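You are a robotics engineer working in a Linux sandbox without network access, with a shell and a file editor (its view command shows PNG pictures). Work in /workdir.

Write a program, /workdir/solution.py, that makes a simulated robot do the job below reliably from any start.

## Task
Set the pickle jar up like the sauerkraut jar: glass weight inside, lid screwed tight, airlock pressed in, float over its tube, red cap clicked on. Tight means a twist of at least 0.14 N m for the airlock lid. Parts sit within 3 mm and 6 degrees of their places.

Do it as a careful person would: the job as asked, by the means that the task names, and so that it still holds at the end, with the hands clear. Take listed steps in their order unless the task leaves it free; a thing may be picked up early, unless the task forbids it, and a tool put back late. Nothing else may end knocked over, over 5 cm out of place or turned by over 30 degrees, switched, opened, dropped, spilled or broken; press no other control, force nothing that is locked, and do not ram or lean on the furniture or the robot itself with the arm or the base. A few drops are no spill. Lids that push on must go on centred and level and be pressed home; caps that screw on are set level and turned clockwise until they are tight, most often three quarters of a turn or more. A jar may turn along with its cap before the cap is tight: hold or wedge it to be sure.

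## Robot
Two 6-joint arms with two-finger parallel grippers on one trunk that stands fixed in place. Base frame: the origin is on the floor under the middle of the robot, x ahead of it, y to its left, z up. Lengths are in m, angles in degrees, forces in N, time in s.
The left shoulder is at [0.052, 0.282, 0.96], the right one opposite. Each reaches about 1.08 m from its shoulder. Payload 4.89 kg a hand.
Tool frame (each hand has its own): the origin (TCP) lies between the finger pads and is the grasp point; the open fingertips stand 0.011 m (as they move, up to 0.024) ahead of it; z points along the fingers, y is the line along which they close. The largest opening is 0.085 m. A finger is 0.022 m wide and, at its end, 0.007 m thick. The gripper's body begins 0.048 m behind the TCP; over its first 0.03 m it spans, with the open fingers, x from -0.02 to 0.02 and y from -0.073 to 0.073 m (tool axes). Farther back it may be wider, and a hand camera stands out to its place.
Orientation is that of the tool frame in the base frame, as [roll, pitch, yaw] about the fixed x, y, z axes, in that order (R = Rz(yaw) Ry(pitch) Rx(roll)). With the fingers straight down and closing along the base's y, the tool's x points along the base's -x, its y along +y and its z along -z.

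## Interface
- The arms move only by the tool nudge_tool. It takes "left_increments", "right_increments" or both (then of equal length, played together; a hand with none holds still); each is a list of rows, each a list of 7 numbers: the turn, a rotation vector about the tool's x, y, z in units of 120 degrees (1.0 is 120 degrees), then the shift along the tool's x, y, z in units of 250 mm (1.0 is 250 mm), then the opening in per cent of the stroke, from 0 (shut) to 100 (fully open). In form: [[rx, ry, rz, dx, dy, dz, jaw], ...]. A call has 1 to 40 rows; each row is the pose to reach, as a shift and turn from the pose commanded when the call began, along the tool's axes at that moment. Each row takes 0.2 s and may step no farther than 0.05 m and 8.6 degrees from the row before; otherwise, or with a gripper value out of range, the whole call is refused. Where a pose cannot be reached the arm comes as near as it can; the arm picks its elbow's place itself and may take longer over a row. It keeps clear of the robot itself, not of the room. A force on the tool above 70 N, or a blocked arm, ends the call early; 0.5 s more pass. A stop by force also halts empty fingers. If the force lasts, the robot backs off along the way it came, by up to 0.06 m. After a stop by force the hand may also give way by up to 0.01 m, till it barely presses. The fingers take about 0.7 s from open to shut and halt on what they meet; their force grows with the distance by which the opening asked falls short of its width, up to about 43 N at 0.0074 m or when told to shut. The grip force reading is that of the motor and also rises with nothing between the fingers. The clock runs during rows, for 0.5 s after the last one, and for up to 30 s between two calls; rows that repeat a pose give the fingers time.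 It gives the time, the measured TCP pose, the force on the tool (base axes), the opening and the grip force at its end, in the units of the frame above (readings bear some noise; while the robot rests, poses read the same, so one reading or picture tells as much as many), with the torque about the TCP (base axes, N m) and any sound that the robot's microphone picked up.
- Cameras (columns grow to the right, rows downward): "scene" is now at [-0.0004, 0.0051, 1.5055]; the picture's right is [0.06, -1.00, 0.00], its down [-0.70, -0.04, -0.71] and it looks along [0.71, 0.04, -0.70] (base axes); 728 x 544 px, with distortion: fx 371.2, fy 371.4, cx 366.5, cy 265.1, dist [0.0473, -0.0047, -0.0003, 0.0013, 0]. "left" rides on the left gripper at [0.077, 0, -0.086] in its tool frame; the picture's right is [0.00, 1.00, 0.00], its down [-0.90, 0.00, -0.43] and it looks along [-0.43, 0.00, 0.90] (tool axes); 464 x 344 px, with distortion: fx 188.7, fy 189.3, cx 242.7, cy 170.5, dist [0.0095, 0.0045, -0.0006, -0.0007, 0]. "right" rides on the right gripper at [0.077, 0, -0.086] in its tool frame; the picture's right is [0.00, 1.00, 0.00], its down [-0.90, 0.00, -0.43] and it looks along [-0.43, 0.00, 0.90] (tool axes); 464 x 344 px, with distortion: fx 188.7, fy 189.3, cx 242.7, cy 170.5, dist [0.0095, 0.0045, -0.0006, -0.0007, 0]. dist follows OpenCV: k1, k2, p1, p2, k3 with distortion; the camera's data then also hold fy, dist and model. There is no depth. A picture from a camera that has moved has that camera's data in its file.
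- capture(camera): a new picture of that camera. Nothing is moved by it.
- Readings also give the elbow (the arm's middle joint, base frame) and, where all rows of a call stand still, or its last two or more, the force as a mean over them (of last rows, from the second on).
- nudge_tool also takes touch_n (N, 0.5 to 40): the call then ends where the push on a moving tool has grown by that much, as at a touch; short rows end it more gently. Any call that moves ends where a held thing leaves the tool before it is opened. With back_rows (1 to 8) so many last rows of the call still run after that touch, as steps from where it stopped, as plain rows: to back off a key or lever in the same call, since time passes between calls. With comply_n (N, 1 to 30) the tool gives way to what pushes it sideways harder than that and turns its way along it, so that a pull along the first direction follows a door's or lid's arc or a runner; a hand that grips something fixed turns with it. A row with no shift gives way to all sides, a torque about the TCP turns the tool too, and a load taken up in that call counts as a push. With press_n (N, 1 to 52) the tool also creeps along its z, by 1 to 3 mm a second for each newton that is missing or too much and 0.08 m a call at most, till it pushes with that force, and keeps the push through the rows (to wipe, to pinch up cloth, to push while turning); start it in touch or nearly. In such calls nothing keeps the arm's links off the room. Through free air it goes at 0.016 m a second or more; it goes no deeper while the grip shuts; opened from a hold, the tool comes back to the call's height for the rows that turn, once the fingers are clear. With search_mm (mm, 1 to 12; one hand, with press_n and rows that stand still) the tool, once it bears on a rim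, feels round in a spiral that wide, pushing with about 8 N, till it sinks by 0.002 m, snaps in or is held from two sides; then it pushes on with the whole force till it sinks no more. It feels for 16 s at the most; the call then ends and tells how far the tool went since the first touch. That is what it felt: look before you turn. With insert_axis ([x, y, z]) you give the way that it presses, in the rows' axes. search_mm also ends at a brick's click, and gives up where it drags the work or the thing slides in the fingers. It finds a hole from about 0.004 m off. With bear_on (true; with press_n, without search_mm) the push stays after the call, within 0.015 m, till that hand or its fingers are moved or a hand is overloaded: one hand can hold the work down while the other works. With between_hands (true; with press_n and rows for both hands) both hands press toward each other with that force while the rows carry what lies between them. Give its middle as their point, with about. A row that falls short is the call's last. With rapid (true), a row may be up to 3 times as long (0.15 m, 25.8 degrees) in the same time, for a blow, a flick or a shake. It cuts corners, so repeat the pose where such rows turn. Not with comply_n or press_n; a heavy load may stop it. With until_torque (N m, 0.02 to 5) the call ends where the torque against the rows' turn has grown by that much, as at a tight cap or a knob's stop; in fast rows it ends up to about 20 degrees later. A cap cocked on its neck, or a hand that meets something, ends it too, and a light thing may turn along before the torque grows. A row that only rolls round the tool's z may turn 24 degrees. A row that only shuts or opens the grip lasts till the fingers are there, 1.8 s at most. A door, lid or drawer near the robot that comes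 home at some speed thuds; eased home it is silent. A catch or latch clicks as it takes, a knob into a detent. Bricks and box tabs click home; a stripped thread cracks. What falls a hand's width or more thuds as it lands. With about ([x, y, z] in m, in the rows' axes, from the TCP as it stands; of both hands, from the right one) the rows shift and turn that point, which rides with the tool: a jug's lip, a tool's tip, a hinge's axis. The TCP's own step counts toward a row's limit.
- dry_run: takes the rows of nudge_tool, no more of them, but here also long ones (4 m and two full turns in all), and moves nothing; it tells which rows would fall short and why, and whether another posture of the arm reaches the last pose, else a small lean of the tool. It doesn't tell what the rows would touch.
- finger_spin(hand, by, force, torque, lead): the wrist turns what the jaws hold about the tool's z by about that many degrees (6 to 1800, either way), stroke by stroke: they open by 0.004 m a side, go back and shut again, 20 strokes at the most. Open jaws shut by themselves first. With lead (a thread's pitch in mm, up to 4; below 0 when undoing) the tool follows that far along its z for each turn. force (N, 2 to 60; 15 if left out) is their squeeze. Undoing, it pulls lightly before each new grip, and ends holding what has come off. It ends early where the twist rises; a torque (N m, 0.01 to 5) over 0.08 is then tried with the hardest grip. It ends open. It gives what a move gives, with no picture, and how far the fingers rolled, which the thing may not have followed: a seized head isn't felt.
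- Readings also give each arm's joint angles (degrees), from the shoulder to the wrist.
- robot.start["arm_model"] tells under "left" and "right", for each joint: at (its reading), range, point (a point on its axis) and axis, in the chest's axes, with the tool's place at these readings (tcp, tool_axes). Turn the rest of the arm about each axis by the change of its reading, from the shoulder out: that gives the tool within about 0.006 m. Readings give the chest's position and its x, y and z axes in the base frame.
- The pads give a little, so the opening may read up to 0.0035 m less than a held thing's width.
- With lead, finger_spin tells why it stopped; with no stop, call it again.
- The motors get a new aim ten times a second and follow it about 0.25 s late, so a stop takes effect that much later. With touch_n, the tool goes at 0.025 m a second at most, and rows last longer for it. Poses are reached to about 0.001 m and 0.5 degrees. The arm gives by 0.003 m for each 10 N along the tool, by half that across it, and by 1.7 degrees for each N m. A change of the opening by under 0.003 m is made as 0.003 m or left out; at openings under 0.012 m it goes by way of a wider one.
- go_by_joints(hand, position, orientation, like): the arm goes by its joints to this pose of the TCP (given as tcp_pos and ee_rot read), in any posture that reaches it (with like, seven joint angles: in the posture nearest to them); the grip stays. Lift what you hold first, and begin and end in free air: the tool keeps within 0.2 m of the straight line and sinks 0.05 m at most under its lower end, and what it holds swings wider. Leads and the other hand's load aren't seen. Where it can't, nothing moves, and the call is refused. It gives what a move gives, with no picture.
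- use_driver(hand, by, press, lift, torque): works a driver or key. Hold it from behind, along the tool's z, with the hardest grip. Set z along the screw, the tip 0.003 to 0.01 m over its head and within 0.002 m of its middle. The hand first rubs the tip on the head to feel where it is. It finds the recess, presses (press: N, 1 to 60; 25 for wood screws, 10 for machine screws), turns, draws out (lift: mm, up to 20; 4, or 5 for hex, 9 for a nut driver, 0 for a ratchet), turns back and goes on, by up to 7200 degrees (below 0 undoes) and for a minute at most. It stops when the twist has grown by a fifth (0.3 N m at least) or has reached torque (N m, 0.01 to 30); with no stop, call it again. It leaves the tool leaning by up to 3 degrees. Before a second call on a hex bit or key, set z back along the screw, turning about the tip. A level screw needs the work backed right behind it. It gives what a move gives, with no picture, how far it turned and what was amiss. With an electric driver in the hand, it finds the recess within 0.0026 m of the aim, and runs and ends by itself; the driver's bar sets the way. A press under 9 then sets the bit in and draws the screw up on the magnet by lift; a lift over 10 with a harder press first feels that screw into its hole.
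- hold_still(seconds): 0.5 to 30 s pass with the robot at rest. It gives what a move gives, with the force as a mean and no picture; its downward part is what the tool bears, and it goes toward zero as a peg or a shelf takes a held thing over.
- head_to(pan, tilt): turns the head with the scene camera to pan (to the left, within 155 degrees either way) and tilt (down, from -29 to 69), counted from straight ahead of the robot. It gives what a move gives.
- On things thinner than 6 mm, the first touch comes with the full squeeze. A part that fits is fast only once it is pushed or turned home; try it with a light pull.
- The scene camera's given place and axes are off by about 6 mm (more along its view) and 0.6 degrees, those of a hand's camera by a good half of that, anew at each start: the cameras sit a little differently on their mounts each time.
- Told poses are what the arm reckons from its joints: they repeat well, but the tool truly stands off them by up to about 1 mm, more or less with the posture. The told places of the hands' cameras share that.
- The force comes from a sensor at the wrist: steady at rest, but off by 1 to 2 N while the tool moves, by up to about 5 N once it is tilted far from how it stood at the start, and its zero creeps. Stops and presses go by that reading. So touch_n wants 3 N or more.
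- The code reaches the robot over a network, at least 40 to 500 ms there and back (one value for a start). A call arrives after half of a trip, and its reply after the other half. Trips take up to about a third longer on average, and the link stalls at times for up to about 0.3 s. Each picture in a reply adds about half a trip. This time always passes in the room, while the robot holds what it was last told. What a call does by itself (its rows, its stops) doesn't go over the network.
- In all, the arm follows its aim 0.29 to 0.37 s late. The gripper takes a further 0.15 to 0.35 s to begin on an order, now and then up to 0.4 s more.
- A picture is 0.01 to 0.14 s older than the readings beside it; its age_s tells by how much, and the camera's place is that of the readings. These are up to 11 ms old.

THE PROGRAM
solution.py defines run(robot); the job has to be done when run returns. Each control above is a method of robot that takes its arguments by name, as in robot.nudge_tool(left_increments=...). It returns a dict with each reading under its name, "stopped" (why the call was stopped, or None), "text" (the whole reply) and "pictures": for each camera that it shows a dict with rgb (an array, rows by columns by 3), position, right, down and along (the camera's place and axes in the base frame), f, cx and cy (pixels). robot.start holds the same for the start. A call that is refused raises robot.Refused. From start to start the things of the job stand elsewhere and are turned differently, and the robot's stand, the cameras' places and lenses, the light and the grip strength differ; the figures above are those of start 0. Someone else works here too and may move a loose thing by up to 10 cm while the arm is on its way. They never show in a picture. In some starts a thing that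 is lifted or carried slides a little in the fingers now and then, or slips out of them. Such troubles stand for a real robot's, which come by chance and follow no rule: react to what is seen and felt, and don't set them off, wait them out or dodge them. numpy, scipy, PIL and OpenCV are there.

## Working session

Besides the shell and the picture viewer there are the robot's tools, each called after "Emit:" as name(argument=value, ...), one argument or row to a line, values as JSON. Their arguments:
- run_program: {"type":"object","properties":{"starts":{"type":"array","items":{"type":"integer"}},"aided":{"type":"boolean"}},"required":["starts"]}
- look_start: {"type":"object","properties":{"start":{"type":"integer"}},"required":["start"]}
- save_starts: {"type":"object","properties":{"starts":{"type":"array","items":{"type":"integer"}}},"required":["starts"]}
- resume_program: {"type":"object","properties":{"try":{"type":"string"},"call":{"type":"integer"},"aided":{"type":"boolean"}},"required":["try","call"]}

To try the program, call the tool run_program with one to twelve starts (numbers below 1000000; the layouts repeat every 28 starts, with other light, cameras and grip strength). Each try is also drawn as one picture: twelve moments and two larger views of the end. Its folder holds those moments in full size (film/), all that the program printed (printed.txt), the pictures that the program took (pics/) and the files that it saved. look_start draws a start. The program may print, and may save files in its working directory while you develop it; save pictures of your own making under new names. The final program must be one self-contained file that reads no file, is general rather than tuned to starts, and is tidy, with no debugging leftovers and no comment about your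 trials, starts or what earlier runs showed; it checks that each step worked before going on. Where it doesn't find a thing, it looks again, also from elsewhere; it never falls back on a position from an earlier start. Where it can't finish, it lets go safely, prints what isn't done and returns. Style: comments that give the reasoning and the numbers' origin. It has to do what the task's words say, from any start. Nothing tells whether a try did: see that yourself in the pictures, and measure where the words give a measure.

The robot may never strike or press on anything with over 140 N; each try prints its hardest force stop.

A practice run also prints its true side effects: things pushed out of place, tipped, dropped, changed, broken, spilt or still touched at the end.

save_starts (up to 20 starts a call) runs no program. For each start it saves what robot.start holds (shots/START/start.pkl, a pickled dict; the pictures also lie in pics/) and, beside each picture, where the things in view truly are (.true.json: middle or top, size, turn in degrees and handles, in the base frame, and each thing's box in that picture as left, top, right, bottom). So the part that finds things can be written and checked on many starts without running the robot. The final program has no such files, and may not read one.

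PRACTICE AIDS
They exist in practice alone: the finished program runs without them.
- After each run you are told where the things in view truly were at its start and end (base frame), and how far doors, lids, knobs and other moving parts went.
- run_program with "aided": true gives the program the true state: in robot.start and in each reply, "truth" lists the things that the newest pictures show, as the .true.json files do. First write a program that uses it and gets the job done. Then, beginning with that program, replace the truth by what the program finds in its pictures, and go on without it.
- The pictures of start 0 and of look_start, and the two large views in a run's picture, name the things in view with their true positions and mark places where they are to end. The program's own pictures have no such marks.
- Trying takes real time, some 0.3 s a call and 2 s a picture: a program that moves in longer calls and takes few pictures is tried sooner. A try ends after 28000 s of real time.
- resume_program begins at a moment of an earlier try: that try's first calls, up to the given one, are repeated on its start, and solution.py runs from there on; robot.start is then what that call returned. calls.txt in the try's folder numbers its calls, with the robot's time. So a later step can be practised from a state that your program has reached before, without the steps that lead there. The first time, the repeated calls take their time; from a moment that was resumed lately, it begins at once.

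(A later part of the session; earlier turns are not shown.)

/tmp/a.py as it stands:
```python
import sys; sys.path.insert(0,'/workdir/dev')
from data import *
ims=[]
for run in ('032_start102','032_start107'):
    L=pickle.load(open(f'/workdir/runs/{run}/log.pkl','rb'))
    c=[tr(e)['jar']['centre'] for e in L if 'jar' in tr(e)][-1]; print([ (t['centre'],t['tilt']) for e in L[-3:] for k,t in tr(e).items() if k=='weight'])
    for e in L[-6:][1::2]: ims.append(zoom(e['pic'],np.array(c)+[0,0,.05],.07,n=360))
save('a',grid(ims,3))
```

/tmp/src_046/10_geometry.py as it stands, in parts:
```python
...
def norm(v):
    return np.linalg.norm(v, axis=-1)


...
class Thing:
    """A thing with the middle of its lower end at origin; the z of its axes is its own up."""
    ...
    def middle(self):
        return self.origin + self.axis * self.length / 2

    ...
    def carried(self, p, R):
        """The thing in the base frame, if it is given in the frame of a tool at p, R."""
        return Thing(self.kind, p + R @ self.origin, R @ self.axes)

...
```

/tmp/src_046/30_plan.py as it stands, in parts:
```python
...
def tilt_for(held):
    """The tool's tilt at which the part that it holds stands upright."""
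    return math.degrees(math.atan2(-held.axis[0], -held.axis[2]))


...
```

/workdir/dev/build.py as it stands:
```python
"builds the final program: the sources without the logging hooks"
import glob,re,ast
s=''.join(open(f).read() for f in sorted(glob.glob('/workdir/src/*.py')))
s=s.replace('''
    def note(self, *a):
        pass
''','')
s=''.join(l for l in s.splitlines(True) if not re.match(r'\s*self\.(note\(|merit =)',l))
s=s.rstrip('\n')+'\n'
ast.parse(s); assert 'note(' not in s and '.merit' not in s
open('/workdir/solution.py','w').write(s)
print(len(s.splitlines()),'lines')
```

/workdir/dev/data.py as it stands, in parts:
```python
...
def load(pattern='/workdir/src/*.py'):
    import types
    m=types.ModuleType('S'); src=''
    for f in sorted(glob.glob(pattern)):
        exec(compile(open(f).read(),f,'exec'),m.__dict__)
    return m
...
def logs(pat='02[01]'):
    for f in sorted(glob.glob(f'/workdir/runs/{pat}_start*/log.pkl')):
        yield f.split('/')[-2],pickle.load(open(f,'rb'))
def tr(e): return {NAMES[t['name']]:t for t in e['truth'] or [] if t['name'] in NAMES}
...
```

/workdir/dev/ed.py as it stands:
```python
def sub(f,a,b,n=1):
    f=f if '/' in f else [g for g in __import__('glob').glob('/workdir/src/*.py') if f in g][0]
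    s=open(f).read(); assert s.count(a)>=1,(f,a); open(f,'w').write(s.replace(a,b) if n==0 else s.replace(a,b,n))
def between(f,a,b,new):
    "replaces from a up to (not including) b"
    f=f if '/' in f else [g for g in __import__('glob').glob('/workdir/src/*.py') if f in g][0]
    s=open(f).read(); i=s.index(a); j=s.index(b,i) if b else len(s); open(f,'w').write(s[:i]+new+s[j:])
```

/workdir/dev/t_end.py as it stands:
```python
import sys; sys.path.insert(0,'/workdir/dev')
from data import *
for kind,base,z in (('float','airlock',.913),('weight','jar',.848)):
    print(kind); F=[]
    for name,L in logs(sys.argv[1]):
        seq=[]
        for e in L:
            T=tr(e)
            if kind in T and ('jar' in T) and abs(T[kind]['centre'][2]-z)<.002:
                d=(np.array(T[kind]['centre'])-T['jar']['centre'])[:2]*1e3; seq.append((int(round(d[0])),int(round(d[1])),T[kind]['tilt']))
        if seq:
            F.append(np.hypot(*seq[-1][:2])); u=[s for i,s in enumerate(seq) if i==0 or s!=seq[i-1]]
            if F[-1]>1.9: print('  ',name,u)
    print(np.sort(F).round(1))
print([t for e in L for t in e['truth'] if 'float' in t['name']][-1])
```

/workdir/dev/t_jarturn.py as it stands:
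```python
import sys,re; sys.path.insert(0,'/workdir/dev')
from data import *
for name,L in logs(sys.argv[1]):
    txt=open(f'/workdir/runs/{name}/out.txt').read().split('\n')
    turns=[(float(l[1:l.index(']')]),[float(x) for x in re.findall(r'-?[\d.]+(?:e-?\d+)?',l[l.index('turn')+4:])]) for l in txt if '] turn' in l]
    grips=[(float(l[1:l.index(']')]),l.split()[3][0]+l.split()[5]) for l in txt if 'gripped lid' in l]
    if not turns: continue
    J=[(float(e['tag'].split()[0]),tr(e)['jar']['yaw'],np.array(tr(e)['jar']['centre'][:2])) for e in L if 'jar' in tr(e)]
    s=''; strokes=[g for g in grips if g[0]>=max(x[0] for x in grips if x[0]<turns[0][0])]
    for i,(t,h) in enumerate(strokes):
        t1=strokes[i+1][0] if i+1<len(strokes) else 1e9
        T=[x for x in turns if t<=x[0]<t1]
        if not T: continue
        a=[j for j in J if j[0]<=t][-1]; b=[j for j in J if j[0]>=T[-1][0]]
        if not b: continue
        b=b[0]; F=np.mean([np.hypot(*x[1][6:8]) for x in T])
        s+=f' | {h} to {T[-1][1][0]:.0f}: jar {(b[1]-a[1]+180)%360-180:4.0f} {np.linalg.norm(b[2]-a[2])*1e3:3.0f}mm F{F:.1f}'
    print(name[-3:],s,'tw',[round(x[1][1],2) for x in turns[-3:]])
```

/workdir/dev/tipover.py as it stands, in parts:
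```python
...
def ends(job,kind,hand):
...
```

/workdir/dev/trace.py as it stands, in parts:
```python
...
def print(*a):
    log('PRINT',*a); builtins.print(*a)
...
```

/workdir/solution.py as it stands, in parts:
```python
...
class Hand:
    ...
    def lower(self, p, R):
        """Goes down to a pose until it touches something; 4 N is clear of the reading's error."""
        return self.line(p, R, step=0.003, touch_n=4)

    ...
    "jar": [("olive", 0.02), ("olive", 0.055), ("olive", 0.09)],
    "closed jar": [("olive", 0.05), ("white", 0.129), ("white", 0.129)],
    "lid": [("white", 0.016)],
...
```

```bash
cd /workdir && python3 dev/t_jarturn.py 047 | cut -c1-150; python3 dev/t_end.py 047 | head -14 | cut -c1-200; for s in 160 168; do echo == $s; grep -v -E "\] (turn|survey|look|grip )" runs/047_start$s/out.txt | sed -n '/lid is tight/,$p' | cut -c1-150 | head -34; done
```

```text
136  | r-0 to 320: jar   -1   1mm F3.3 | r0 to 450: jar   -3   1mm F3.4 tw [0.04, 0.18, 0.25]
144  | r0 to 310: jar   -3   1mm F3.9 | r-0 to 450: jar   -4   2mm F2.6 tw [0.03, 0.06, 0.23]
151  | r-0 to 310: jar   -1   1mm F3.2 | r0 to 460: jar   -9   4mm F2.9 tw [0.06, 0.11, 0.25]
155  | r-0 to 300: jar   -1   0mm F3.3 | r-0 to 450: jar   -3   1mm F3.2 tw [-0.03, 0.19, 0.23]
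160  | r-0 to 320: jar    0   0mm F3.4 | r-0 to 450: jar   -5   2mm F4.0 tw [0.03, 0.18, 0.25]
166  | r-0 to 310: jar    0   1mm F4.3 | r0 to 450: jar   -2   1mm F2.2 tw [0.08, 0.16, 0.26]
167  | l-0 to 330: jar    0   0mm F2.8 | l-0 to 450: jar   -2   0mm F2.2 tw [0.11, 0.2, 0.24]
168  | l-0 to 330: jar    0   0mm F2.8 | l-0 to 450: jar   -1   1mm F2.6 tw [0.1, 0.2, 0.24]
169  | r-0 to 320: jar    0   1mm F2.5 | r-0 to 450: jar   -1   0mm F1.3 tw [0.05, 0.19, 0.25]
170  | l-0 to 330: jar    0   0mm F2.4 | l-0 to 450: jar   -1   1mm F2.7 tw [0.09, 0.18, 0.25]
171  | l-0 to 330: jar    0   1mm F2.8 | l0 to 450: jar   -1   1mm F2.1 tw [0.08, 0.2, 0.25]
181  | l-0 to 250: jar    0   0mm F3.3 | l-0 to 450: jar   -1   2mm F2.4 tw [0.11, 0.16, 0.24]
float
   047_start136 [(-1, 2, 0)]
   047_start168 [(2, 3, 0)]
   047_start181 [(-2, 0, 0)]
[0.  0.  0.  0.  0.  0.  1.  1.  2.  2.2 3.6]
weight
   047_start136 [(1, 1, 0), (0, 0, 0), (2, 0, 0)]
   047_start160 [(2, 0, 0)]
   047_start166 [(1, 1, 0), (0, 1, 0), (1, 1, 0), (0, 2, 0)]
   047_start171 [(1, 0, 0), (1, 1, 0), (1, 0, 0), (1, 1, 0), (2, 1, 0)]
[0.  0.  0.  0.  1.  1.  1.  1.4 2.  2.  2.  2.2]
{'name': 'airlock float', 'centre': [0.77, 0.133, 0.913], 'size': [0.023, 0.023, 0.047], 'yaw': 6.0, 'tilt': 0, 'foot_top_z': [0.89, 0.937]}
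== 160
[308] PRINT The lid is tight: it resists a twist of 0.25 N m.
[326]   ERR airlock (0.4 0.9) 
[340] gripped airlock right tilt -114 w 0.009
[345] EVENT heard: thud, thud ; stopped in row 10 (right hand): the held thing left the tool; the commanded pose is now the measured one
[347] PRINT Setting the airlock: the airlock left the fingers.
[402] SURVEY False sauerkraut 0.9 jar 0.7 cap 0.7 float 1.7 block 0.7 lid 0.7
[470] SURVEY False sauerkraut 1.2 jar 0.5 cap 0.3 float 1.4 block 0.4 lid 0.5
[470] PRINT Setting the airlock: the airlock can't be found.
[542] SURVEY False sauerkraut 1.0 jar 0.4 cap 0.8 float 1.5 block 0.6 lid 0.4
[613] SURVEY False sauerkraut 0.9 jar 0.6 cap 0.7 float 1.6 block 0.7 lid 0.6
[613] PRINT Setting the airlock: the airlock can't be found.
[688] SURVEY False sauerkraut 1.2 jar 0.6 cap 0.5 float 1.2 block 0.6 lid 0.6
[758] SURVEY False sauerkraut 1.0 jar 0.4 cap 0.7 float 1.2 block 0.5 lid 0.4
[758] PRINT Setting the airlock: the airlock can't be found.
[835] SURVEY False sauerkraut 1.0 jar 0.5 cap 0.9 float 1.6 block 0.8 lid 0.5
[904] SURVEY False sauerkraut 1.1 jar 0.4 cap 0.4 float 1.4 block 0.5 lid 0.4
[904] PRINT Setting the airlock: the airlock can't be found.
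[975] SURVEY False sauerkraut 0.9 jar 0.4 cap 0.9 float 1.3 block 0.6 lid 0.4
[1045] SURVEY False sauerkraut 0.8 jar 0.7 cap 1.0 float 1.4 block 0.6 lid 0.7
[1045] PRINT Setting the airlock: the airlock can't be found.
[1124] SURVEY False sauerkraut 1.3 jar 0.6 cap 0.7 float 1.3 block 0.4 lid 0.6
[1191] SURVEY False sauerkraut 1.2 jar 0.4 cap 0.5 float 1.3 block 0.5 lid 0.4
[1191] PRINT Setting the airlock: the airlock can't be found.
[1267] SURVEY False sauerkraut 1.0 jar 0.6 cap 0.8 float 1.6 block 0.6 lid 0.6
[1334] SURVEY False sauerkraut 1.2 jar 0.5 cap 0.4 float 1.6 block 0.6 lid 0.5
[1334] PRINT Setting the airlock: the airlock can't be found.
[1358] PRINT Not done: airlock pressed in, float over its tube, red cap clicked on.
[1358] END cpu 333
== 168
[236] PRINT The lid is tight: it resists a twist of 0.24 N m.
[255]   ERR airlock (0.1 2) 
[268] gripped airlock right tilt 50 w 0.035
[282]   ERR jar+ (0.6 1.2) 
[282]   HELD airlock (-0.1 0.2 0.1) tilt 1 0.3387 
[294] probe airlock (0 0 0) 0.1295
[299] EVENT heard: snap
[301] press True
[314]   ERR float (0.1 -0.4) 
[326] gripped float right tilt 24 w 0.023
[333] EVENT heard: thud, thud, thud ; stopped in row 5 (right hand): the held thing left the tool; the commanded pose is now the measured one
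[335] PRINT Setting the float: the float left the fingers.
[384] SURVEY True sauerkraut 1.0 jar 0.9 cap 0.4 block 0.5 lid 0.9 airlock 0.9 float 2.3
[413]   ERR float (-0.3 0.6) 
[425] gripped float right tilt -99 w 0.047
[443] LAID
[445]   ERR float (0.3 1.3) 
[454]   ERR float (0.6 0.8) 
[465] gripped float right tilt -50 w 0.023
[483]   ERR jar+ (0.4 1.9) 
[483]   HELD float (0.3 0.5 0.3) tilt 2 0.2093 
[499] drop (0.09565 0.3974)
[500]   ERR jar+ (-0.4 1.7) 
[500]   HELD float (0.3 0.4 0) tilt 2 0.3073 
[506]   ERR jar+ (0.1 2) 
[517]   ERR jar+ (-0.2 1.1) 
[529]   ERR cap (0.2 0.4) 
[541] gripped cap left tilt -0 w 0.041
[553]   ERR jar+ (-0.2 0.9) 
[553]   HELD cap (-0.3 0.3 -0.3) tilt 0 0.1306 
[565] probe cap (0 0 0) 0.2058
[571] press False
[580]   ERR jar+ (0.3 0.8) 
[593] EVENT heard: snap
```

```bash
cd /workdir && cat > dev/t_fuse.py <<'EOF'
import sys; sys.path.insert(0,'/workdir/dev')
from data import *
S=load('/workdir/src/[1-3]0_*.py')
rows=[]
for pat in ('03[6-9]','04[0-9]'):
  for name,L in logs(pat):
    idx=[i for i,e in enumerate(L) if e['held'] and e['held'][0]=='float' and 'at jar' in e['tag'] and 'float' in tr(e) and 'jar' in tr(e) and abs(tr(e)['float']['centre'][2]-0.9475)<0.003]
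    if not idx or idx[-1]+1>=len(L): continue
    i=idx[-1]; e=L[i]; T=tr(e); p,R,_=e['poses'][e['cam']]; held=S.Thing(*e['held'])
    fl=held.carried(p,R).middle[:2]; off=(np.array(T['float']['centre'])-T['jar']['centre'])[:2]
    A=e['things']['jar'][0][:2]; C=L[i+1]['things']['jar'][0][:2]
    j=i-1
    while L[j]['held'] and L[j]['held'][0]=='float': j-=1
    B=L[j]['things']['jar'][0][:2]
    fin=[(np.array(tr(x)['float']['centre'])-tr(x)['jar']['centre'])[:2] for x in L[i+1:] if 'float' in tr(x) and 'jar' in tr(x)]
    if not fin or np.linalg.norm(A-B)>0.006: continue
    rows.append(dict(name=name,tilt=S.tilt_for(held),side=e['cam'],off=off*1e3,A=(off+A-fl)*1e3,B=(off+B-fl)*1e3,C=(off+C-fl)*1e3,fin=np.mean(fin,0)*1e3))
print(len(rows))
g=lambda k: np.array([r[k] for r in rows])
def st(n,X): d=np.linalg.norm(X,axis=1); print('%-10s rms %.2f max %.2f  n>1.8: %d'%(n,np.sqrt((d**2).mean()),d.max(),(d>1.8).sum()))
A,B,C=g('A'),g('B'),g('C')
for n,X in (('off',g('off')),('fin',g('fin')),('fin-off',g('fin')-g('off')),('A',A),('B',B),('C',C),('AB',(A+B)/2),('AC',(A+C)/2),('ABC',(A+B+C)/3),('2A+B',(2*A+B)/3)): st(n,X)
for r in rows:
    if np.linalg.norm(r['fin'])>1.9 or np.linalg.norm(r['A'])>1.6: print(r['name'],r['side'],round(r['tilt']),*[k+str(r[k].round(1)) for k in('off','A','B','C','fin')])
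EOF
python3 dev/t_fuse.py
```

```text
52
off        rms 0.90 max 2.24  n>1.8: 3
fin        rms 1.24 max 3.61  n>1.8: 9
fin-off    rms 0.93 max 2.24  n>1.8: 5
A          rms 0.85 max 2.12  n>1.8: 1
B          rms 1.92 max 4.22  n>1.8: 18
C          rms 0.77 max 1.73  n>1.8: 0
AB         rms 1.16 max 2.23  n>1.8: 4
AC         rms 0.79 max 1.91  n>1.8: 1
ABC        rms 0.96 max 1.74  n>1.8: 0
2A+B       rms 0.97 max 1.96  n>1.8: 1
036_start113 right 12 off[-1.  0.] A[-1.  -0.3] B[-0.5 -0.3] C[-0.7 -0.1] fin[0. 2.]
036_start117 left 12 off[-2.  1.] A[-1.4  0.5] B[-3.   0.5] C[-0.7  0.1] fin[-2.  1.]
038_start118 left 24 off[0. 0.] A[-0.3  0.2] B[0.8 0.5] C[-0.1  0.4] fin[ 0. -2.]
038_start120 left 12 off[0. 0.] A[ 0.3 -0.4] B[ 2.9 -0.6] C[ 0.4 -0.2] fin[0. 2.]
038_start122 left 12 off[ 0. -1.] A[-0.2 -0.8] B[ 0.4 -0.4] C[-0.2 -0.6] fin[ 0. -2.]
042_start138 right 24 off[0. 1.] A[0.1 0.7] B[1.9 2.7] C[0.3 1. ] fin[0. 2.]
042_start152 left 12 off[-1.  2.] A[-1.2  1.8] B[2.8 1.1] C[-0.6  1.6] fin[-1.  1.]
046_start158 left 12 off[0. 0.] A[-0.3 -0.1] B[ 0.4 -0.2] C[-0.3  0. ] fin[0. 2.]
047_start168 right -50 off[0. 2.] A[-0.1  1.6] B[-0.6  0.6] C[-0.9  1.4] fin[2. 3.]
047_start181 left 0 off[-1.  0.] A[-1.4  0.2] B[-0.   0.8] C[-1.1  0.3] fin[-2.  0.]
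```

```bash
cd /workdir && grep -v -E "\] (turn|survey|look|grip )" runs/047_start136/out.txt | sed -n '/lid is tight/,/gripped float/p' | cut -c1-130 | awk '/probe airlock/{n++; if(n>2 && n%12>1) next} {print}' | head -60
```

```text
[288] PRINT The lid is tight: it resists a twist of 0.25 N m.
[309]   ERR airlock (0.3 0.6) 
[322] gripped airlock right tilt 82 w 0.035
[341] LAID
[342]   ERR airlock (1.9 0.8) 
[367]   ERR airlock (1.2 -0.4) 
[381] gripped airlock left tilt 50 w 0.035
[398]   ERR jar+ (0.3 -0.4) 
[398]   HELD airlock (-18.7 11.7 2.7) tilt 7 0.431 BIG
[411] probe airlock (0 0 0) 0.1323
[419] EVENT heard: thud
[419] PRINT Setting the airlock: the airlock left the fingers.
[423] EVENT stopped in row 5 (left hand): the held thing left the tool; the commanded pose is now the measured one
[482] SURVEY True sauerkraut 0.8 jar 1.5 cap 0.9 float 0.4 block 0.9 lid 1.5 airlock 277.5
[505]   ERR jar+ (0.5 0.3) 
[513] pressed airlock False 0 False -0.01071
[515] PRINT Setting the airlock: the airlock does not go home.
[569] SURVEY True sauerkraut 1.1 jar 0.9 cap 0.3 float 0.2 block 0.5 lid 0.9 airlock 1.4
[602]   ERR airlock (0.3 0.5) 
[614] gripped airlock right tilt 60 w 0.035
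[631]   ERR jar+ (0.6 -0.5) 
[631]   HELD airlock (-0.1 -0.5 -0.3) tilt 1 0.2031 
[645] probe airlock (0 0 0) 0.1289
[652] EVENT heard: snap
[654] press True
[672]   ERR float (-0.1 -0.1) 
[687] gripped float left tilt 12 w 0.023
```

```bash
cd /workdir && python3 - <<'EOF'
import sys; sys.path.insert(0,'/workdir/dev')
from ed import *
sub('hand','''"""Goes down to a pose until it touches something; 4 N is clear of the reading's error."""''','''"""Nears a pose slowly and tells whether a touch stopped it; 4 N is clear of the reading's error."""''')
sub('find','''("white", 0.129), ("white", 0.129)],''','''("white", 0.129), ("white", 0.129)],  # the lid counts double''')
EOF
python3 dev/build.py && python3 dev/unused.py && awk 'length>120' solution.py | wc -l && grep -n -E "open\(|pickle\.|truth|print\(|import " solution.py && cp solution.py /tmp/solution_final.py && cp -r src /tmp/src_final && sed -n '/def screw_lid/,/def press_pose/p' solution.py
```

```text
1858 lines
never loaded: ['_', '__init__']
undefined: set()
0
8:import heapq
9:import itertools
10:import math
11:import re
13:import cv2
14:import numpy as np
15:from scipy.spatial.transform import Rotation
1736:                print(f"The lid is tight: it resists a twist of {twist:.2f} N m.")
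1841:                print(f"Setting the {kind}: {trouble}.")
1857:            print(f"Clearing the hands: {trouble}.")
1858:    print("Not done: " + ", ".join(words for _, _, words in steps) + "." if steps else "The pickle jar is set up.")
    def screw_lid(self):
        """Turns the lid clockwise, stroke by stroke, until it resists with well over 0.14 N m.

        The thread runs with 0.04 N m and gets tight after about a turn and a quarter, the twist
        then growing by 0.007 N m a degree. Bearing down with 12 N wedges the jar on the table
        against 0.2 to 0.3 N m; beyond that it turns along, which spares the thread. The twist is
        read at rest after each piece of a stroke, as a stop by torque would take it off first.
        """
        turned_by, push, twist = 0.0, 12.0, 0.0
        while turned_by < 900:
            hand, sweep = self.grip_lid()
            lid = self.things["lid"]
            while sweep > 5 and twist < TIGHT:
                piece = 60 if turned_by < 350 else 20
                if twist > 0.07:  # the thread bites: go on in short pieces, and wedge the jar harder
                    piece, push = 10, min(push + 4, 20)
                angles = np.arange(5.0, min(sweep, piece) + 1, 5.0)
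                centre, turns = hand.part.origin, spin(-angles[:, None] * UP)
                # The lid's axis is known to 2 mm, so the hand follows its pull lest it drag the jar.
                drift = GIVE * hand.load * [1, 1, 0]
                hand.follow(centre + drift + turns @ (hand.p - centre), turns @ hand.R,
                            press_n=push, insert_axis=(-UP @ hand.R).tolist())
                turned_by, sweep, twist = turned_by + angles[-1], sweep - angles[-1], hand.twist
                lid.origin[2] = max(TABLE + SEATS["lid"], lid.origin[2] - LEAD * angles[-1] / 360)
            hand.relieve()
            for thing in self.group("jar"):  # the jar has followed the fingers
                thing.origin[:2] = hand.part.origin[:2]
            hand.let_go(0.04)
            if twist >= TIGHT:
                lid.origin[2] = TABLE + SEATS["lid"]
                print(f"The lid is tight: it resists a twist of {twist:.2f} N m.")
                return
        raise Trouble("the lid does not get tight")

    def press_pose(self, kind, opening):
```

Emit:
run_program(
  starts=[200,201,202,203,204,205,206,207,208,209,210,211],
)

```text
start 200: the program ran to its end; ended at 451 s after 247 calls; force stops 0; side effects: none; picture: runs/048_start200/film.png
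truly, at the start (base frame, m): pickle jar middle [0.767, 0.078, 0.803], turned -38.0 degrees; glass weight middle [0.996, 0.096, 0.754], turned -162.0 degrees; airlock float middle [0.814, -0.062, 0.763], turned 106.0 degrees; airlock lid middle [0.792, -0.143, 0.757], turned -6.0 degrees; airlock middle [0.867, -0.22, 0.757], turned -3.0 degrees; airlock cap middle [0.973, -0.058, 0.746], turned -9.0 degrees
truly, at the end (base frame, m): pickle jar middle [0.766, 0.078, 0.803], turned -40.0 degrees; glass weight middle [0.765, 0.078, 0.848], turned -175.0 degrees; airlock float middle [0.765, 0.078, 0.913], turned 112.0 degrees; airlock lid middle [0.766, 0.078, 0.869], turned -76.0 degrees; airlock middle [0.766, 0.078, 0.911], turned -140.0 degrees; airlock cap middle [0.766, 0.078, 0.951], turned 1.0 degrees
The lid is tight: it resists a twist of 0.24 N m.
The pickle jar is set up.

start 201: the program ran to its end; ended at 508 s after 244 calls; force stops 0; side effects: none; picture: runs/048_start201/film.png
truly, at the start (base frame, m): pickle jar middle [0.78, 0.018, 0.803], turned 100.0 degrees; glass weight middle [0.879, 0.182, 0.754], turned 98.0 degrees; airlock float middle [0.739, 0.099, 0.763], turned 2.0 degrees; airlock lid middle [0.753, 0.313, 0.757], turned 73.0 degrees; airlock middle [0.982, -0.057, 0.757], turned 61.0 degrees; airlock cap middle [0.733, -0.094, 0.746], turned 49.0 degrees
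truly, at the end (base frame, m): pickle jar middle [0.778, 0.018, 0.803], turned 98.0 degrees; glass weight middle [0.778, 0.019, 0.848], turned 78.0 degrees; airlock float middle [0.778, 0.019, 0.913], turned 18.0 degrees; airlock lid middle [0.778, 0.018, 0.869], turned -37.0 degrees; airlock middle [0.778, 0.018, 0.911], turned -162.0 degrees; airlock cap middle [0.778, 0.018, 0.951], turned 49.0 degrees
The lid is tight: it resists a twist of 0.24 N m.
The pickle jar is set up.

start 202: the program ran to its end; ended at 473 s after 263 calls; force stops 0; side effects: none; picture: runs/048_start202/film.png
truly, at the start (base frame, m): pickle jar middle [0.946, 0.24, 0.803], turned -171.0 degrees; glass weight middle [0.776, 0.437, 0.754], turned -133.0 degrees; airlock float middle [0.762, -0.024, 0.763], turned 167.0 degrees; airlock lid middle [0.778, 0.267, 0.757], turned 107.0 degrees; airlock middle [0.724, 0.085, 0.757], turned 98.0 degrees; airlock cap middle [0.969, 0.087, 0.746], turned -162.0 degrees
truly, at the end (base frame, m): pickle jar middle [0.943, 0.239, 0.803], turned 177.0 degrees; glass weight middle [0.943, 0.239, 0.848], turned -162.0 degrees; airlock float middle [0.942, 0.238, 0.913], turned -167.0 degrees; airlock lid middle [0.943, 0.239, 0.869], turned -5.0 degrees; airlock middle [0.943, 0.239, 0.911], turned 175.0 degrees; airlock cap middle [0.943, 0.239, 0.951], turned -167.0 degrees
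The lid is tight: it resists a twist of 0.24 N m.
The pickle jar is set up.

start 203: the program ran to its end; ended at 748 s after 428 calls; force stops 0; side effects: none; picture: runs/048_start203/film.png
truly, at the start (base frame, m): pickle jar middle [0.876, 0.075, 0.803], turned 175.0 degrees; glass weight middle [0.588, 0.085, 0.754], turned -164.0 degrees; airlock float middle [0.653, 0.083, 0.763], turned 61.0 degrees; airlock lid middle [0.812, 0.25, 0.757], turned 106.0 degrees; airlock middle [0.554, -0.071, 0.757], turned 40.0 degrees; airlock cap middle [0.753, 0.082, 0.746], turned -166.0 degrees; drying block middle [0.74, -0.05, 0.754], turned -90.0 degrees
truly, at the end (base frame, m): pickle jar middle [0.875, 0.074, 0.803], turned 174.0 degrees; glass weight middle [0.875, 0.075, 0.848], turned -151.0 degrees; airlock float middle [0.876, 0.074, 0.913], turned 56.0 degrees; airlock lid middle [0.875, 0.074, 0.869], turned -25.0 degrees; airlock middle [0.875, 0.074, 0.911], turned 155.0 degrees; airlock cap middle [0.875, 0.074, 0.951], turned -176.0 degrees
The lid is tight: it resists a twist of 0.26 N m.
Setting the airlock: the airlock does not snap in.
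The pickle jar is set up.

start 204: the program ran to its end; ended at 540 s after 252 calls; force stops 0; side effects: none; picture: runs/048_start204/film.png
truly, at the start (base frame, m): pickle jar middle [0.811, 0.17, 0.803], turned -172.0 degrees; glass weight middle [0.897, 0.273, 0.754], turned -180.0 degrees; airlock float middle [0.734, 0.196, 0.763], turned -57.0 degrees; airlock lid middle [0.758, 0.285, 0.757], turned -152.0 degrees; airlock middle [0.611, 0.122, 0.757], turned -166.0 degrees; airlock cap middle [0.711, 0.09, 0.746], turned 178.0 degrees; drying block middle [0.79, 0.05, 0.754], turned -90.0 degrees
truly, at the end (base frame, m): pickle jar middle [0.81, 0.172, 0.803], turned -173.0 degrees; glass weight middle [0.81, 0.172, 0.848], turned -150.0 degrees; airlock float middle [0.81, 0.174, 0.913], turned -59.0 degrees; airlock lid middle [0.81, 0.172, 0.869], turned 59.0 degrees; airlock middle [0.81, 0.172, 0.911], turned 170.0 degrees; airlock cap middle [0.81, 0.172, 0.951], turned 178.0 degrees
The lid is tight: it resists a twist of 0.21 N m.
The pickle jar is set up.

start 205: the program ran to its end; ended at 520 s after 270 calls; force stops 0; side effects: none; picture: runs/048_start205/film.png
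truly, at the start (base frame, m): pickle jar middle [0.638, 0.051, 0.803], turned -126.0 degrees; glass weight middle [0.48, -0.024, 0.754], turned 124.0 degrees; airlock float middle [0.73, -0.094, 0.763], turned 144.0 degrees; airlock lid middle [0.657, 0.217, 0.757], turned 69.0 degrees; airlock middle [0.44, 0.074, 0.757], turned -72.0 degrees; airlock cap middle [0.475, 0.099, 0.746], turned 107.0 degrees; sauerkraut jar middle [0.714, -0.191, 0.849], turned -135.0 degrees; drying block middle [0.559, -0.064, 0.754], turned -135.0 degrees
truly, at the end (base frame, m): pickle jar middle [0.636, 0.051, 0.803], turned -128.0 degrees; glass weight middle [0.637, 0.051, 0.848], turned 130.0 degrees; airlock float middle [0.635, 0.051, 0.913], turned 115.0 degrees; airlock lid middle [0.636, 0.051, 0.869], turned -30.0 degrees; airlock middle [0.636, 0.051, 0.911], turned 29.0 degrees; airlock cap middle [0.636, 0.051, 0.951], turned 108.0 degrees
The lid is tight: it resists a twist of 0.25 N m.
The pickle jar is set up.

start 206: the program ran to its end; ended at 516 s after 280 calls; force stops 0; side effects: none; picture: runs/048_start206/film.png
truly, at the start (base frame, m): pickle jar middle [0.859, 0.151, 0.803], turned 34.0 degrees; glass weight middle [0.963, 0.288, 0.754], turned 79.0 degrees; airlock float middle [0.76, -0.052, 0.763], turned 112.0 degrees; airlock lid middle [0.81, 0.286, 0.757], turned -35.0 degrees; airlock middle [0.982, 0.189, 0.757], turned 123.0 degrees; airlock cap middle [0.749, 0.015, 0.746], turned 105.0 degrees; drying block middle [0.89, 0.0, 0.754], turned -90.0 degrees
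truly, at the end (base frame, m): pickle jar middle [0.86, 0.152, 0.803], turned 33.0 degrees; glass weight middle [0.86, 0.152, 0.848], turned 36.0 degrees; airlock float middle [0.86, 0.152, 0.913], turned 140.0 degrees; airlock lid middle [0.86, 0.152, 0.869], turned -135.0 degrees; airlock middle [0.86, 0.152, 0.911], turned 156.0 degrees; airlock cap middle [0.86, 0.152, 0.951], turned 115.0 degrees
The lid is tight: it resists a twist of 0.25 N m.
The pickle jar is set up.

start 207: the program ran to its end; ended at 541 s after 271 calls; force stops 0; side effects: none; picture: runs/048_start207/film.png
truly, at the start (base frame, m): pickle jar middle [0.675, -0.028, 0.803], turned -20.0 degrees; glass weight middle [0.681, 0.237, 0.754], turned 118.0 degrees; airlock float middle [0.791, 0.287, 0.763], turned -102.0 degrees; airlock lid middle [0.808, 0.16, 0.757], turned -54.0 degrees; airlock middle [0.705, 0.091, 0.757], turned 113.0 degrees; airlock cap middle [0.856, 0.262, 0.746], turned 30.0 degrees
truly, at the end (base frame, m): pickle jar middle [0.674, -0.026, 0.803], turned -23.0 degrees; glass weight middle [0.675, -0.025, 0.848], turned 86.0 degrees; airlock float middle [0.674, -0.026, 0.913], turned -132.0 degrees; airlock lid middle [0.674, -0.026, 0.869], turned -165.0 degrees; airlock middle [0.674, -0.026, 0.911], turned 169.0 degrees; airlock cap middle [0.674, -0.026, 0.951], turned 0.0 degrees
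The lid is tight: it resists a twist of 0.26 N m.
The pickle jar is set up.

start 208: the program ran to its end; ended at 464 s after 247 calls; force stops 0; side effects: none; picture: runs/048_start208/film.png
truly, at the start (base frame, m): pickle jar middle [0.857, 0.072, 0.803], turned -29.0 degrees; glass weight middle [0.829, 0.216, 0.754], turned -145.0 degrees; airlock float middle [0.699, 0.082, 0.763], turned -85.0 degrees; airlock lid middle [0.729, 0.208, 0.757], turned -76.0 degrees; airlock middle [0.658, -0.03, 0.757], turned -174.0 degrees; airlock cap middle [0.943, -0.109, 0.746], turned -139.0 degrees
truly, at the end (base frame, m): pickle jar middle [0.855, 0.072, 0.803], turned -31.0 degrees; glass weight middle [0.854, 0.073, 0.848], turned -157.0 degrees; airlock float middle [0.855, 0.073, 0.913], turned -84.0 degrees; airlock lid middle [0.855, 0.072, 0.869], turned 178.0 degrees; airlock middle [0.855, 0.072, 0.911], turned -160.0 degrees; airlock cap middle [0.855, 0.072, 0.951], turned -119.0 degrees
The lid is tight: it resists a twist of 0.24 N m.
The pickle jar is set up.

start 209: the program ran to its end; ended at 652 s after 327 calls; force stops 0; side effects: none; picture: runs/048_start209/film.png
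truly, at the start (base frame, m): pickle jar middle [0.774, 0.133, 0.803], turned 162.0 degrees; glass weight middle [0.652, 0.188, 0.754], turned 78.0 degrees; airlock float middle [0.704, 0.032, 0.763], turned 28.0 degrees; airlock lid middle [0.622, -0.062, 0.757], turned 142.0 degrees; airlock middle [0.872, -0.044, 0.757], turned -16.0 degrees; airlock cap middle [0.775, -0.009, 0.746], turned -123.0 degrees; chew tower leaflet middle [0.881, 0.43, 0.873], turned 90.0 degrees; drying block middle [0.839, -0.101, 0.754], turned -90.0 degrees
truly, at the end (base frame, m): pickle jar middle [0.774, 0.135, 0.803], turned 159.0 degrees; glass weight middle [0.775, 0.134, 0.848], turned 74.0 degrees; airlock float middle [0.773, 0.135, 0.913], turned 4.0 degrees; airlock lid middle [0.774, 0.135, 0.869], turned 92.0 degrees; airlock middle [0.774, 0.135, 0.911], turned 175.0 degrees; airlock cap middle [0.774, 0.135, 0.951], turned -103.0 degrees
The lid is tight: it resists a twist of 0.27 N m.
Setting the airlock: the airlock left the fingers.
The pickle jar is set up.

start 210: the program ran to its end; ended at 893 s after 384 calls; force stops 0; side effects: none; picture: runs/048_start210/film.png
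truly, at the start (base frame, m): pickle jar middle [0.882, 0.063, 0.803], turned -174.0 degrees; glass weight middle [0.643, 0.033, 0.754], turned -48.0 degrees; airlock float middle [0.747, 0.066, 0.763], turned 156.0 degrees; airlock lid middle [0.796, 0.232, 0.757], turned 141.0 degrees; airlock middle [0.837, -0.116, 0.757], turned -164.0 degrees; airlock cap middle [0.881, -0.038, 0.746], turned 46.0 degrees
truly, at the end (base frame, m): pickle jar middle [0.882, 0.063, 0.803], turned -177.0 degrees; glass weight middle [0.882, 0.063, 0.848], turned -38.0 degrees; airlock float middle [0.883, 0.064, 0.913], turned 165.0 degrees; airlock lid middle [0.882, 0.063, 0.869], turned 15.0 degrees; airlock middle [0.882, 0.063, 0.911], turned -172.0 degrees; airlock cap middle [0.882, 0.063, 0.951], turned 57.0 degrees
The lid is tight: it resists a twist of 0.25 N m.
Setting the float: the float left the fingers.
Setting the float: the float left the fingers.
The pickle jar is set up.

start 211: the program ran to its end; ended at 521 s after 285 calls; force stops 0; side effects: none; picture: runs/048_start211/film.png
truly, at the start (base frame, m): pickle jar middle [0.7, 0.135, 0.803], turned 175.0 degrees; glass weight middle [0.728, 0.029, 0.754], turned 112.0 degrees; airlock float middle [0.625, -0.034, 0.763], turned 38.0 degrees; airlock lid middle [0.578, 0.191, 0.757], turned 23.0 degrees; airlock middle [0.752, -0.081, 0.757], turned -8.0 degrees; airlock cap middle [0.605, -0.137, 0.746], turned 40.0 degrees; chew tower leaflet middle [0.831, 0.48, 0.873], turned 90.0 degrees; drying block middle [0.725, -0.134, 0.754], turned -105.0 degrees
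truly, at the end (base frame, m): pickle jar middle [0.699, 0.132, 0.803], turned 172.0 degrees; glass weight middle [0.7, 0.131, 0.848], turned 79.0 degrees; airlock float middle [0.7, 0.131, 0.913], turned 58.0 degrees; airlock lid middle [0.699, 0.132, 0.869], turned -78.0 degrees; airlock middle [0.699, 0.132, 0.911], turned -164.0 degrees; airlock cap middle [0.699, 0.132, 0.951], turned 70.0 degrees
The lid is tight: it resists a twist of 0.24 N m.
The pickle jar is set up.
```

```bash
cd /workdir && cmp solution.py /tmp/solution_final.py && echo same && ls runs/048_start210/film | tail -4 && cat > dev/ends.py <<'EOF'
import sys,glob,cv2,numpy as np
tiles=[]
for d in sorted(glob.glob(f'/workdir/runs/{sys.argv[1]}_start*')):
    im=cv2.imread(sorted(glob.glob(d+'/film/*.png')+glob.glob(d+'/film/*.jpg'))[int(sys.argv[2])])
    h,w=im.shape[:2]; im=cv2.resize(im[int(h*.22):int(h*.62),int(w*.36):int(w*.70)],(330,290),interpolation=cv2.INTER_CUBIC)
    cv2.putText(im,d[-3:],(5,20),0,0.7,(0,255,255),2); tiles.append(im)
while len(tiles)%4: tiles.append(0*tiles[0])
cv2.imwrite('/workdir/v/ends.png',np.vstack([np.hstack(tiles[i:i+4]) for i in range(0,len(tiles),4)]))
EOF
ls runs/048_start210/film | cat -n | head -20
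```

```text
same
08_443s.png
09_561s.png
10_795s.png
11_893s.png
     1	00_0s.png
     2	01_27s.png
     3	02_91s.png
     4	03_118s.png
     5	04_150s.png
     6	05_190s.png
     7	06_270s.png
     8	07_353s.png
     9	08_443s.png
    10	09_561s.png
    11	10_795s.png
    12	11_893s.png
```

Emit:
run_program(
  starts=[212,213,214,215,216,217,218,219,220,221,222,223],
)

```text
start 212: the program ran to its end; ended at 731 s after 313 calls; force stops 0; side effects: none; picture: runs/049_start212/film.png
truly, at the start (base frame, m): pickle jar middle [0.918, 0.162, 0.803], turned -22.0 degrees; glass weight middle [0.911, 0.293, 0.754], turned -20.0 degrees; airlock float middle [0.79, 0.112, 0.763], turned 170.0 degrees; airlock lid middle [0.665, 0.128, 0.757], turned -13.0 degrees; airlock middle [0.68, -0.072, 0.757], turned -143.0 degrees; airlock cap middle [0.775, 0.257, 0.746], turned -111.0 degrees
truly, at the end (base frame, m): pickle jar middle [0.915, 0.161, 0.803], turned -24.0 degrees; glass weight middle [0.916, 0.161, 0.848], turned -22.0 degrees; airlock float middle [0.916, 0.161, 0.913], turned 171.0 degrees; airlock lid middle [0.915, 0.161, 0.869], turned 127.0 degrees; airlock middle [0.915, 0.161, 0.911], turned -150.0 degrees; airlock cap middle [0.915, 0.161, 0.951], turned -115.0 degrees
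Setting the lid: the lid left the fingers.
The lid is tight: it resists a twist of 0.25 N m.
The pickle jar is set up.

start 213: the program ran to its end; ended at 547 s after 287 calls; force stops 0; side effects: none; picture: runs/049_start213/film.png
truly, at the start (base frame, m): pickle jar middle [0.676, 0.331, 0.803], turned 57.0 degrees; glass weight middle [0.898, 0.18, 0.754], turned 159.0 degrees; airlock float middle [0.916, 0.099, 0.763], turned 151.0 degrees; airlock lid middle [0.653, -0.066, 0.757], turned 19.0 degrees; airlock middle [0.824, 0.012, 0.757], turned 6.0 degrees; airlock cap middle [0.694, 0.103, 0.746], turned 103.0 degrees; drying block middle [0.79, -0.05, 0.754], turned -90.0 degrees
truly, at the end (base frame, m): pickle jar middle [0.675, 0.331, 0.803], turned 57.0 degrees; glass weight middle [0.675, 0.332, 0.848], turned 168.0 degrees; airlock float middle [0.675, 0.333, 0.913], turned 128.0 degrees; airlock lid middle [0.675, 0.331, 0.869], turned -40.0 degrees; airlock middle [0.675, 0.331, 0.911], turned -150.0 degrees; airlock cap middle [0.675, 0.331, 0.951], turned 140.0 degrees
The lid is tight: it resists a twist of 0.25 N m.
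The pickle jar is set up.

start 214: the program ran to its end; ended at 540 s after 275 calls; force stops 0; side effects: none; picture: runs/049_start214/film.png
truly, at the start (base frame, m): pickle jar middle [0.896, 0.295, 0.803], turned 23.0 degrees; glass weight middle [0.953, 0.152, 0.754], turned 92.0 degrees; airlock float middle [0.759, 0.098, 0.763], turned 164.0 degrees; airlock lid middle [0.759, 0.196, 0.757], turned 60.0 degrees; airlock middle [0.81, 0.335, 0.757], turned 158.0 degrees; airlock cap middle [0.813, 0.105, 0.746], turned -167.0 degrees
truly, at the end (base frame, m): pickle jar middle [0.895, 0.294, 0.803], turned 21.0 degrees; glass weight middle [0.895, 0.295, 0.848], turned 100.0 degrees; airlock float middle [0.895, 0.295, 0.913], turned 166.0 degrees; airlock lid middle [0.895, 0.294, 0.869], turned 5.0 degrees; airlock middle [0.895, 0.294, 0.911], turned -172.0 degrees; airlock cap middle [0.895, 0.294, 0.951], turned -157.0 degrees
The lid is tight: it resists a twist of 0.26 N m.
The pickle jar is set up.

start 215: the program ran to its end; ended at 547 s after 273 calls; force stops 0; side effects: none; picture: runs/049_start215/film.png
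truly, at the start (base frame, m): pickle jar middle [0.698, 0.123, 0.803], turned -109.0 degrees; glass weight middle [0.777, 0.241, 0.754], turned -161.0 degrees; airlock float middle [0.814, 0.136, 0.763], turned 107.0 degrees; airlock lid middle [0.667, 0.345, 0.757], turned 165.0 degrees; airlock middle [0.794, -0.044, 0.757], turned 9.0 degrees; airlock cap middle [0.683, 0.243, 0.746], turned -34.0 degrees; chew tower leaflet middle [0.831, 0.58, 0.873], turned 90.0 degrees
truly, at the end (base frame, m): pickle jar middle [0.698, 0.123, 0.803], turned -112.0 degrees; glass weight middle [0.698, 0.123, 0.848], turned 176.0 degrees; airlock float middle [0.698, 0.124, 0.913], turned 128.0 degrees; airlock lid middle [0.698, 0.123, 0.869], turned 60.0 degrees; airlock middle [0.698, 0.123, 0.911], turned -151.0 degrees; airlock cap middle [0.698, 0.123, 0.951], turned -3.0 degrees
The lid is tight: it resists a twist of 0.24 N m.
The pickle jar is set up.

start 216: the program ran to its end; ended at 546 s after 282 calls; force stops 0; side effects: none; picture: runs/049_start216/film.png
truly, at the start (base frame, m): pickle jar middle [0.678, -0.062, 0.803], turned -21.0 degrees; glass weight middle [0.904, 0.031, 0.754], turned 50.0 degrees; airlock float middle [0.832, 0.085, 0.763], turned 175.0 degrees; airlock lid middle [0.678, 0.174, 0.757], turned -21.0 degrees; airlock middle [0.798, -0.182, 0.757], turned -79.0 degrees; airlock cap middle [0.609, -0.157, 0.746], turned 94.0 degrees; drying block middle [0.736, -0.187, 0.754], turned -90.0 degrees
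truly, at the end (base frame, m): pickle jar middle [0.678, -0.062, 0.803], turned -23.0 degrees; glass weight middle [0.678, -0.062, 0.848], turned 18.0 degrees; airlock float middle [0.678, -0.062, 0.913], turned 160.0 degrees; airlock lid middle [0.678, -0.062, 0.869], turned -130.0 degrees; airlock middle [0.678, -0.062, 0.911], turned -151.0 degrees; airlock cap middle [0.678, -0.062, 0.951], turned 104.0 degrees
The lid is tight: it resists a twist of 0.24 N m.
The pickle jar is set up.

start 217: the program ran to its end; ended at 568 s after 273 calls; force stops 0; side effects: none; picture: runs/049_start217/film.png
truly, at the start (base frame, m): pickle jar middle [0.728, 0.165, 0.803], turned 97.0 degrees; glass weight middle [1.023, 0.193, 0.754], turned -6.0 degrees; airlock float middle [0.835, 0.069, 0.763], turned -179.0 degrees; airlock lid middle [0.768, 0.292, 0.757], turned 0.0 degrees; airlock middle [0.872, 0.146, 0.757], turned 21.0 degrees; airlock cap middle [0.959, 0.07, 0.746], turned 152.0 degrees
truly, at the end (base frame, m): pickle jar middle [0.729, 0.164, 0.803], turned 92.0 degrees; glass weight middle [0.728, 0.164, 0.848], turned -4.0 degrees; airlock float middle [0.728, 0.164, 0.913], turned 171.0 degrees; airlock lid middle [0.729, 0.164, 0.869], turned -117.0 degrees; airlock middle [0.729, 0.164, 0.911], turned -170.0 degrees; airlock cap middle [0.729, 0.164, 0.951], turned -176.0 degrees
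The lid is tight: it resists a twist of 0.21 N m.
The pickle jar is set up.

start 218: the program ran to its end; ended at 481 s after 256 calls; force stops 0; side effects: none; picture: runs/049_start218/film.png
truly, at the start (base frame, m): pickle jar middle [0.796, 0.106, 0.803], turned -93.0 degrees; glass weight middle [0.841, 0.198, 0.754], turned -170.0 degrees; airlock float middle [0.82, 0.276, 0.763], turned 152.0 degrees; airlock lid middle [1.026, 0.149, 0.757], turned -2.0 degrees; airlock middle [0.707, -0.004, 0.757], turned -153.0 degrees; airlock cap middle [0.976, 0.012, 0.746], turned 141.0 degrees
truly, at the end (base frame, m): pickle jar middle [0.795, 0.105, 0.803], turned -95.0 degrees; glass weight middle [0.795, 0.105, 0.848], turned -112.0 degrees; airlock float middle [0.794, 0.105, 0.913], turned 138.0 degrees; airlock lid middle [0.795, 0.105, 0.869], turned -73.0 degrees; airlock middle [0.795, 0.105, 0.911], turned -149.0 degrees; airlock cap middle [0.795, 0.105, 0.951], turned 152.0 degrees
The lid is tight: it resists a twist of 0.27 N m.
The pickle jar is set up.

start 219: the program ran to its end; ended at 611 s after 395 calls; force stops 0; side effects: none; picture: runs/049_start219/film.png
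truly, at the start (base frame, m): pickle jar middle [0.887, 0.104, 0.803], turned 120.0 degrees; glass weight middle [0.869, 0.26, 0.754], turned 113.0 degrees; airlock float middle [0.71, -0.002, 0.763], turned -125.0 degrees; airlock lid middle [0.754, 0.215, 0.757], turned 29.0 degrees; airlock middle [0.876, -0.041, 0.757], turned -119.0 degrees; airlock cap middle [0.788, -0.102, 0.746], turned -22.0 degrees
truly, at the end (base frame, m): pickle jar middle [0.885, 0.105, 0.803], turned 118.0 degrees; glass weight middle [0.885, 0.106, 0.848], turned 86.0 degrees; airlock float middle [0.885, 0.106, 0.913], turned -120.0 degrees; airlock lid middle [0.885, 0.105, 0.869], turned -62.0 degrees; airlock middle [0.885, 0.105, 0.911], turned 160.0 degrees; airlock cap middle [0.885, 0.105, 0.951], turned -7.0 degrees
The lid is tight: it resists a twist of 0.24 N m.
The pickle jar is set up.

start 220: the program ran to its end; ended at 554 s after 275 calls; force stops 0; side effects: none; picture: runs/049_start220/film.png
truly, at the start (base frame, m): pickle jar middle [0.723, -0.058, 0.803], turned -138.0 degrees; glass weight middle [0.841, 0.106, 0.754], turned -111.0 degrees; airlock float middle [0.833, 0.267, 0.763], turned 69.0 degrees; airlock lid middle [0.687, 0.104, 0.757], turned -77.0 degrees; airlock middle [0.884, -0.021, 0.757], turned -2.0 degrees; airlock cap middle [0.844, 0.202, 0.746], turned 42.0 degrees; drying block middle [0.892, -0.083, 0.754], turned -79.0 degrees
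truly, at the end (base frame, m): pickle jar middle [0.721, -0.057, 0.803], turned -139.0 degrees; glass weight middle [0.723, -0.057, 0.848], turned -132.0 degrees; airlock float middle [0.721, -0.057, 0.913], turned 21.0 degrees; airlock lid middle [0.721, -0.057, 0.869], turned -176.0 degrees; airlock middle [0.721, -0.057, 0.911], turned 138.0 degrees; airlock cap middle [0.721, -0.057, 0.951], turned 23.0 degrees
The lid is tight: it resists a twist of 0.24 N m.
The pickle jar is set up.

start 221: the program ran to its end; ended at 446 s after 255 calls; force stops 0; side effects: none; picture: runs/049_start221/film.png
truly, at the start (base frame, m): pickle jar middle [0.788, 0.231, 0.803], turned -29.0 degrees; glass weight middle [0.917, 0.068, 0.754], turned 90.0 degrees; airlock float middle [0.749, -0.113, 0.763], turned 49.0 degrees; airlock lid middle [0.814, 0.1, 0.757], turned -112.0 degrees; airlock middle [0.772, -0.023, 0.757], turned -104.0 degrees; airlock cap middle [0.81, -0.095, 0.746], turned 93.0 degrees; chew tower leaflet middle [0.981, 0.53, 0.873], turned 90.0 degrees
truly, at the end (base frame, m): pickle jar middle [0.787, 0.23, 0.803], turned -30.0 degrees; glass weight middle [0.788, 0.23, 0.848], turned 108.0 degrees; airlock float middle [0.788, 0.23, 0.913], turned 77.0 degrees; airlock lid middle [0.787, 0.23, 0.869], turned -171.0 degrees; airlock middle [0.787, 0.23, 0.911], turned -171.0 degrees; airlock cap middle [0.787, 0.23, 0.951], turned 103.0 degrees
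The lid is tight: it resists a twist of 0.25 N m.
The pickle jar is set up.

start 222: the program ran to its end; ended at 503 s after 263 calls; force stops 0; side effects: none; picture: runs/049_start222/film.png
truly, at the start (base frame, m): pickle jar middle [0.74, 0.141, 0.803], turned 133.0 degrees; glass weight middle [0.635, 0.281, 0.754], turned 137.0 degrees; airlock float middle [0.891, 0.026, 0.763], turned 62.0 degrees; airlock lid middle [0.966, 0.231, 0.757], turned 72.0 degrees; airlock middle [0.62, -0.037, 0.757], turned -105.0 degrees; airlock cap middle [0.794, 0.291, 0.746], turned 57.0 degrees
truly, at the end (base frame, m): pickle jar middle [0.738, 0.142, 0.803], turned 129.0 degrees; glass weight middle [0.739, 0.142, 0.848], turned 124.0 degrees; airlock float middle [0.737, 0.142, 0.913], turned 69.0 degrees; airlock lid middle [0.738, 0.142, 0.869], turned -86.0 degrees; airlock middle [0.738, 0.142, 0.911], turned -150.0 degrees; airlock cap middle [0.738, 0.142, 0.951], turned 6.0 degrees
The lid is tight: it resists a twist of 0.22 N m.
The pickle jar is set up.

start 223: the program ran to its end; ended at 445 s after 238 calls; force stops 0; side effects: none; picture: runs/049_start223/film.png
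truly, at the start (base frame, m): pickle jar middle [0.897, 0.095, 0.803], turned 99.0 degrees; glass weight middle [0.874, 0.235, 0.754], turned 49.0 degrees; airlock float middle [0.674, -0.05, 0.763], turned 90.0 degrees; airlock lid middle [0.759, 0.195, 0.757], turned -133.0 degrees; airlock middle [0.73, -0.079, 0.757], turned -105.0 degrees; airlock cap middle [0.691, 0.066, 0.746], turned 166.0 degrees
truly, at the end (base frame, m): pickle jar middle [0.897, 0.096, 0.803], turned 97.0 degrees; glass weight middle [0.898, 0.096, 0.848], turned 17.0 degrees; airlock float middle [0.898, 0.098, 0.913], turned 111.0 degrees; airlock lid middle [0.897, 0.096, 0.869], turned 136.0 degrees; airlock middle [0.897, 0.096, 0.911], turned -160.0 degrees; airlock cap middle [0.897, 0.096, 0.951], turned 167.0 degrees
The lid is tight: it resists a twist of 0.25 N m.
The pickle jar is set up.
```

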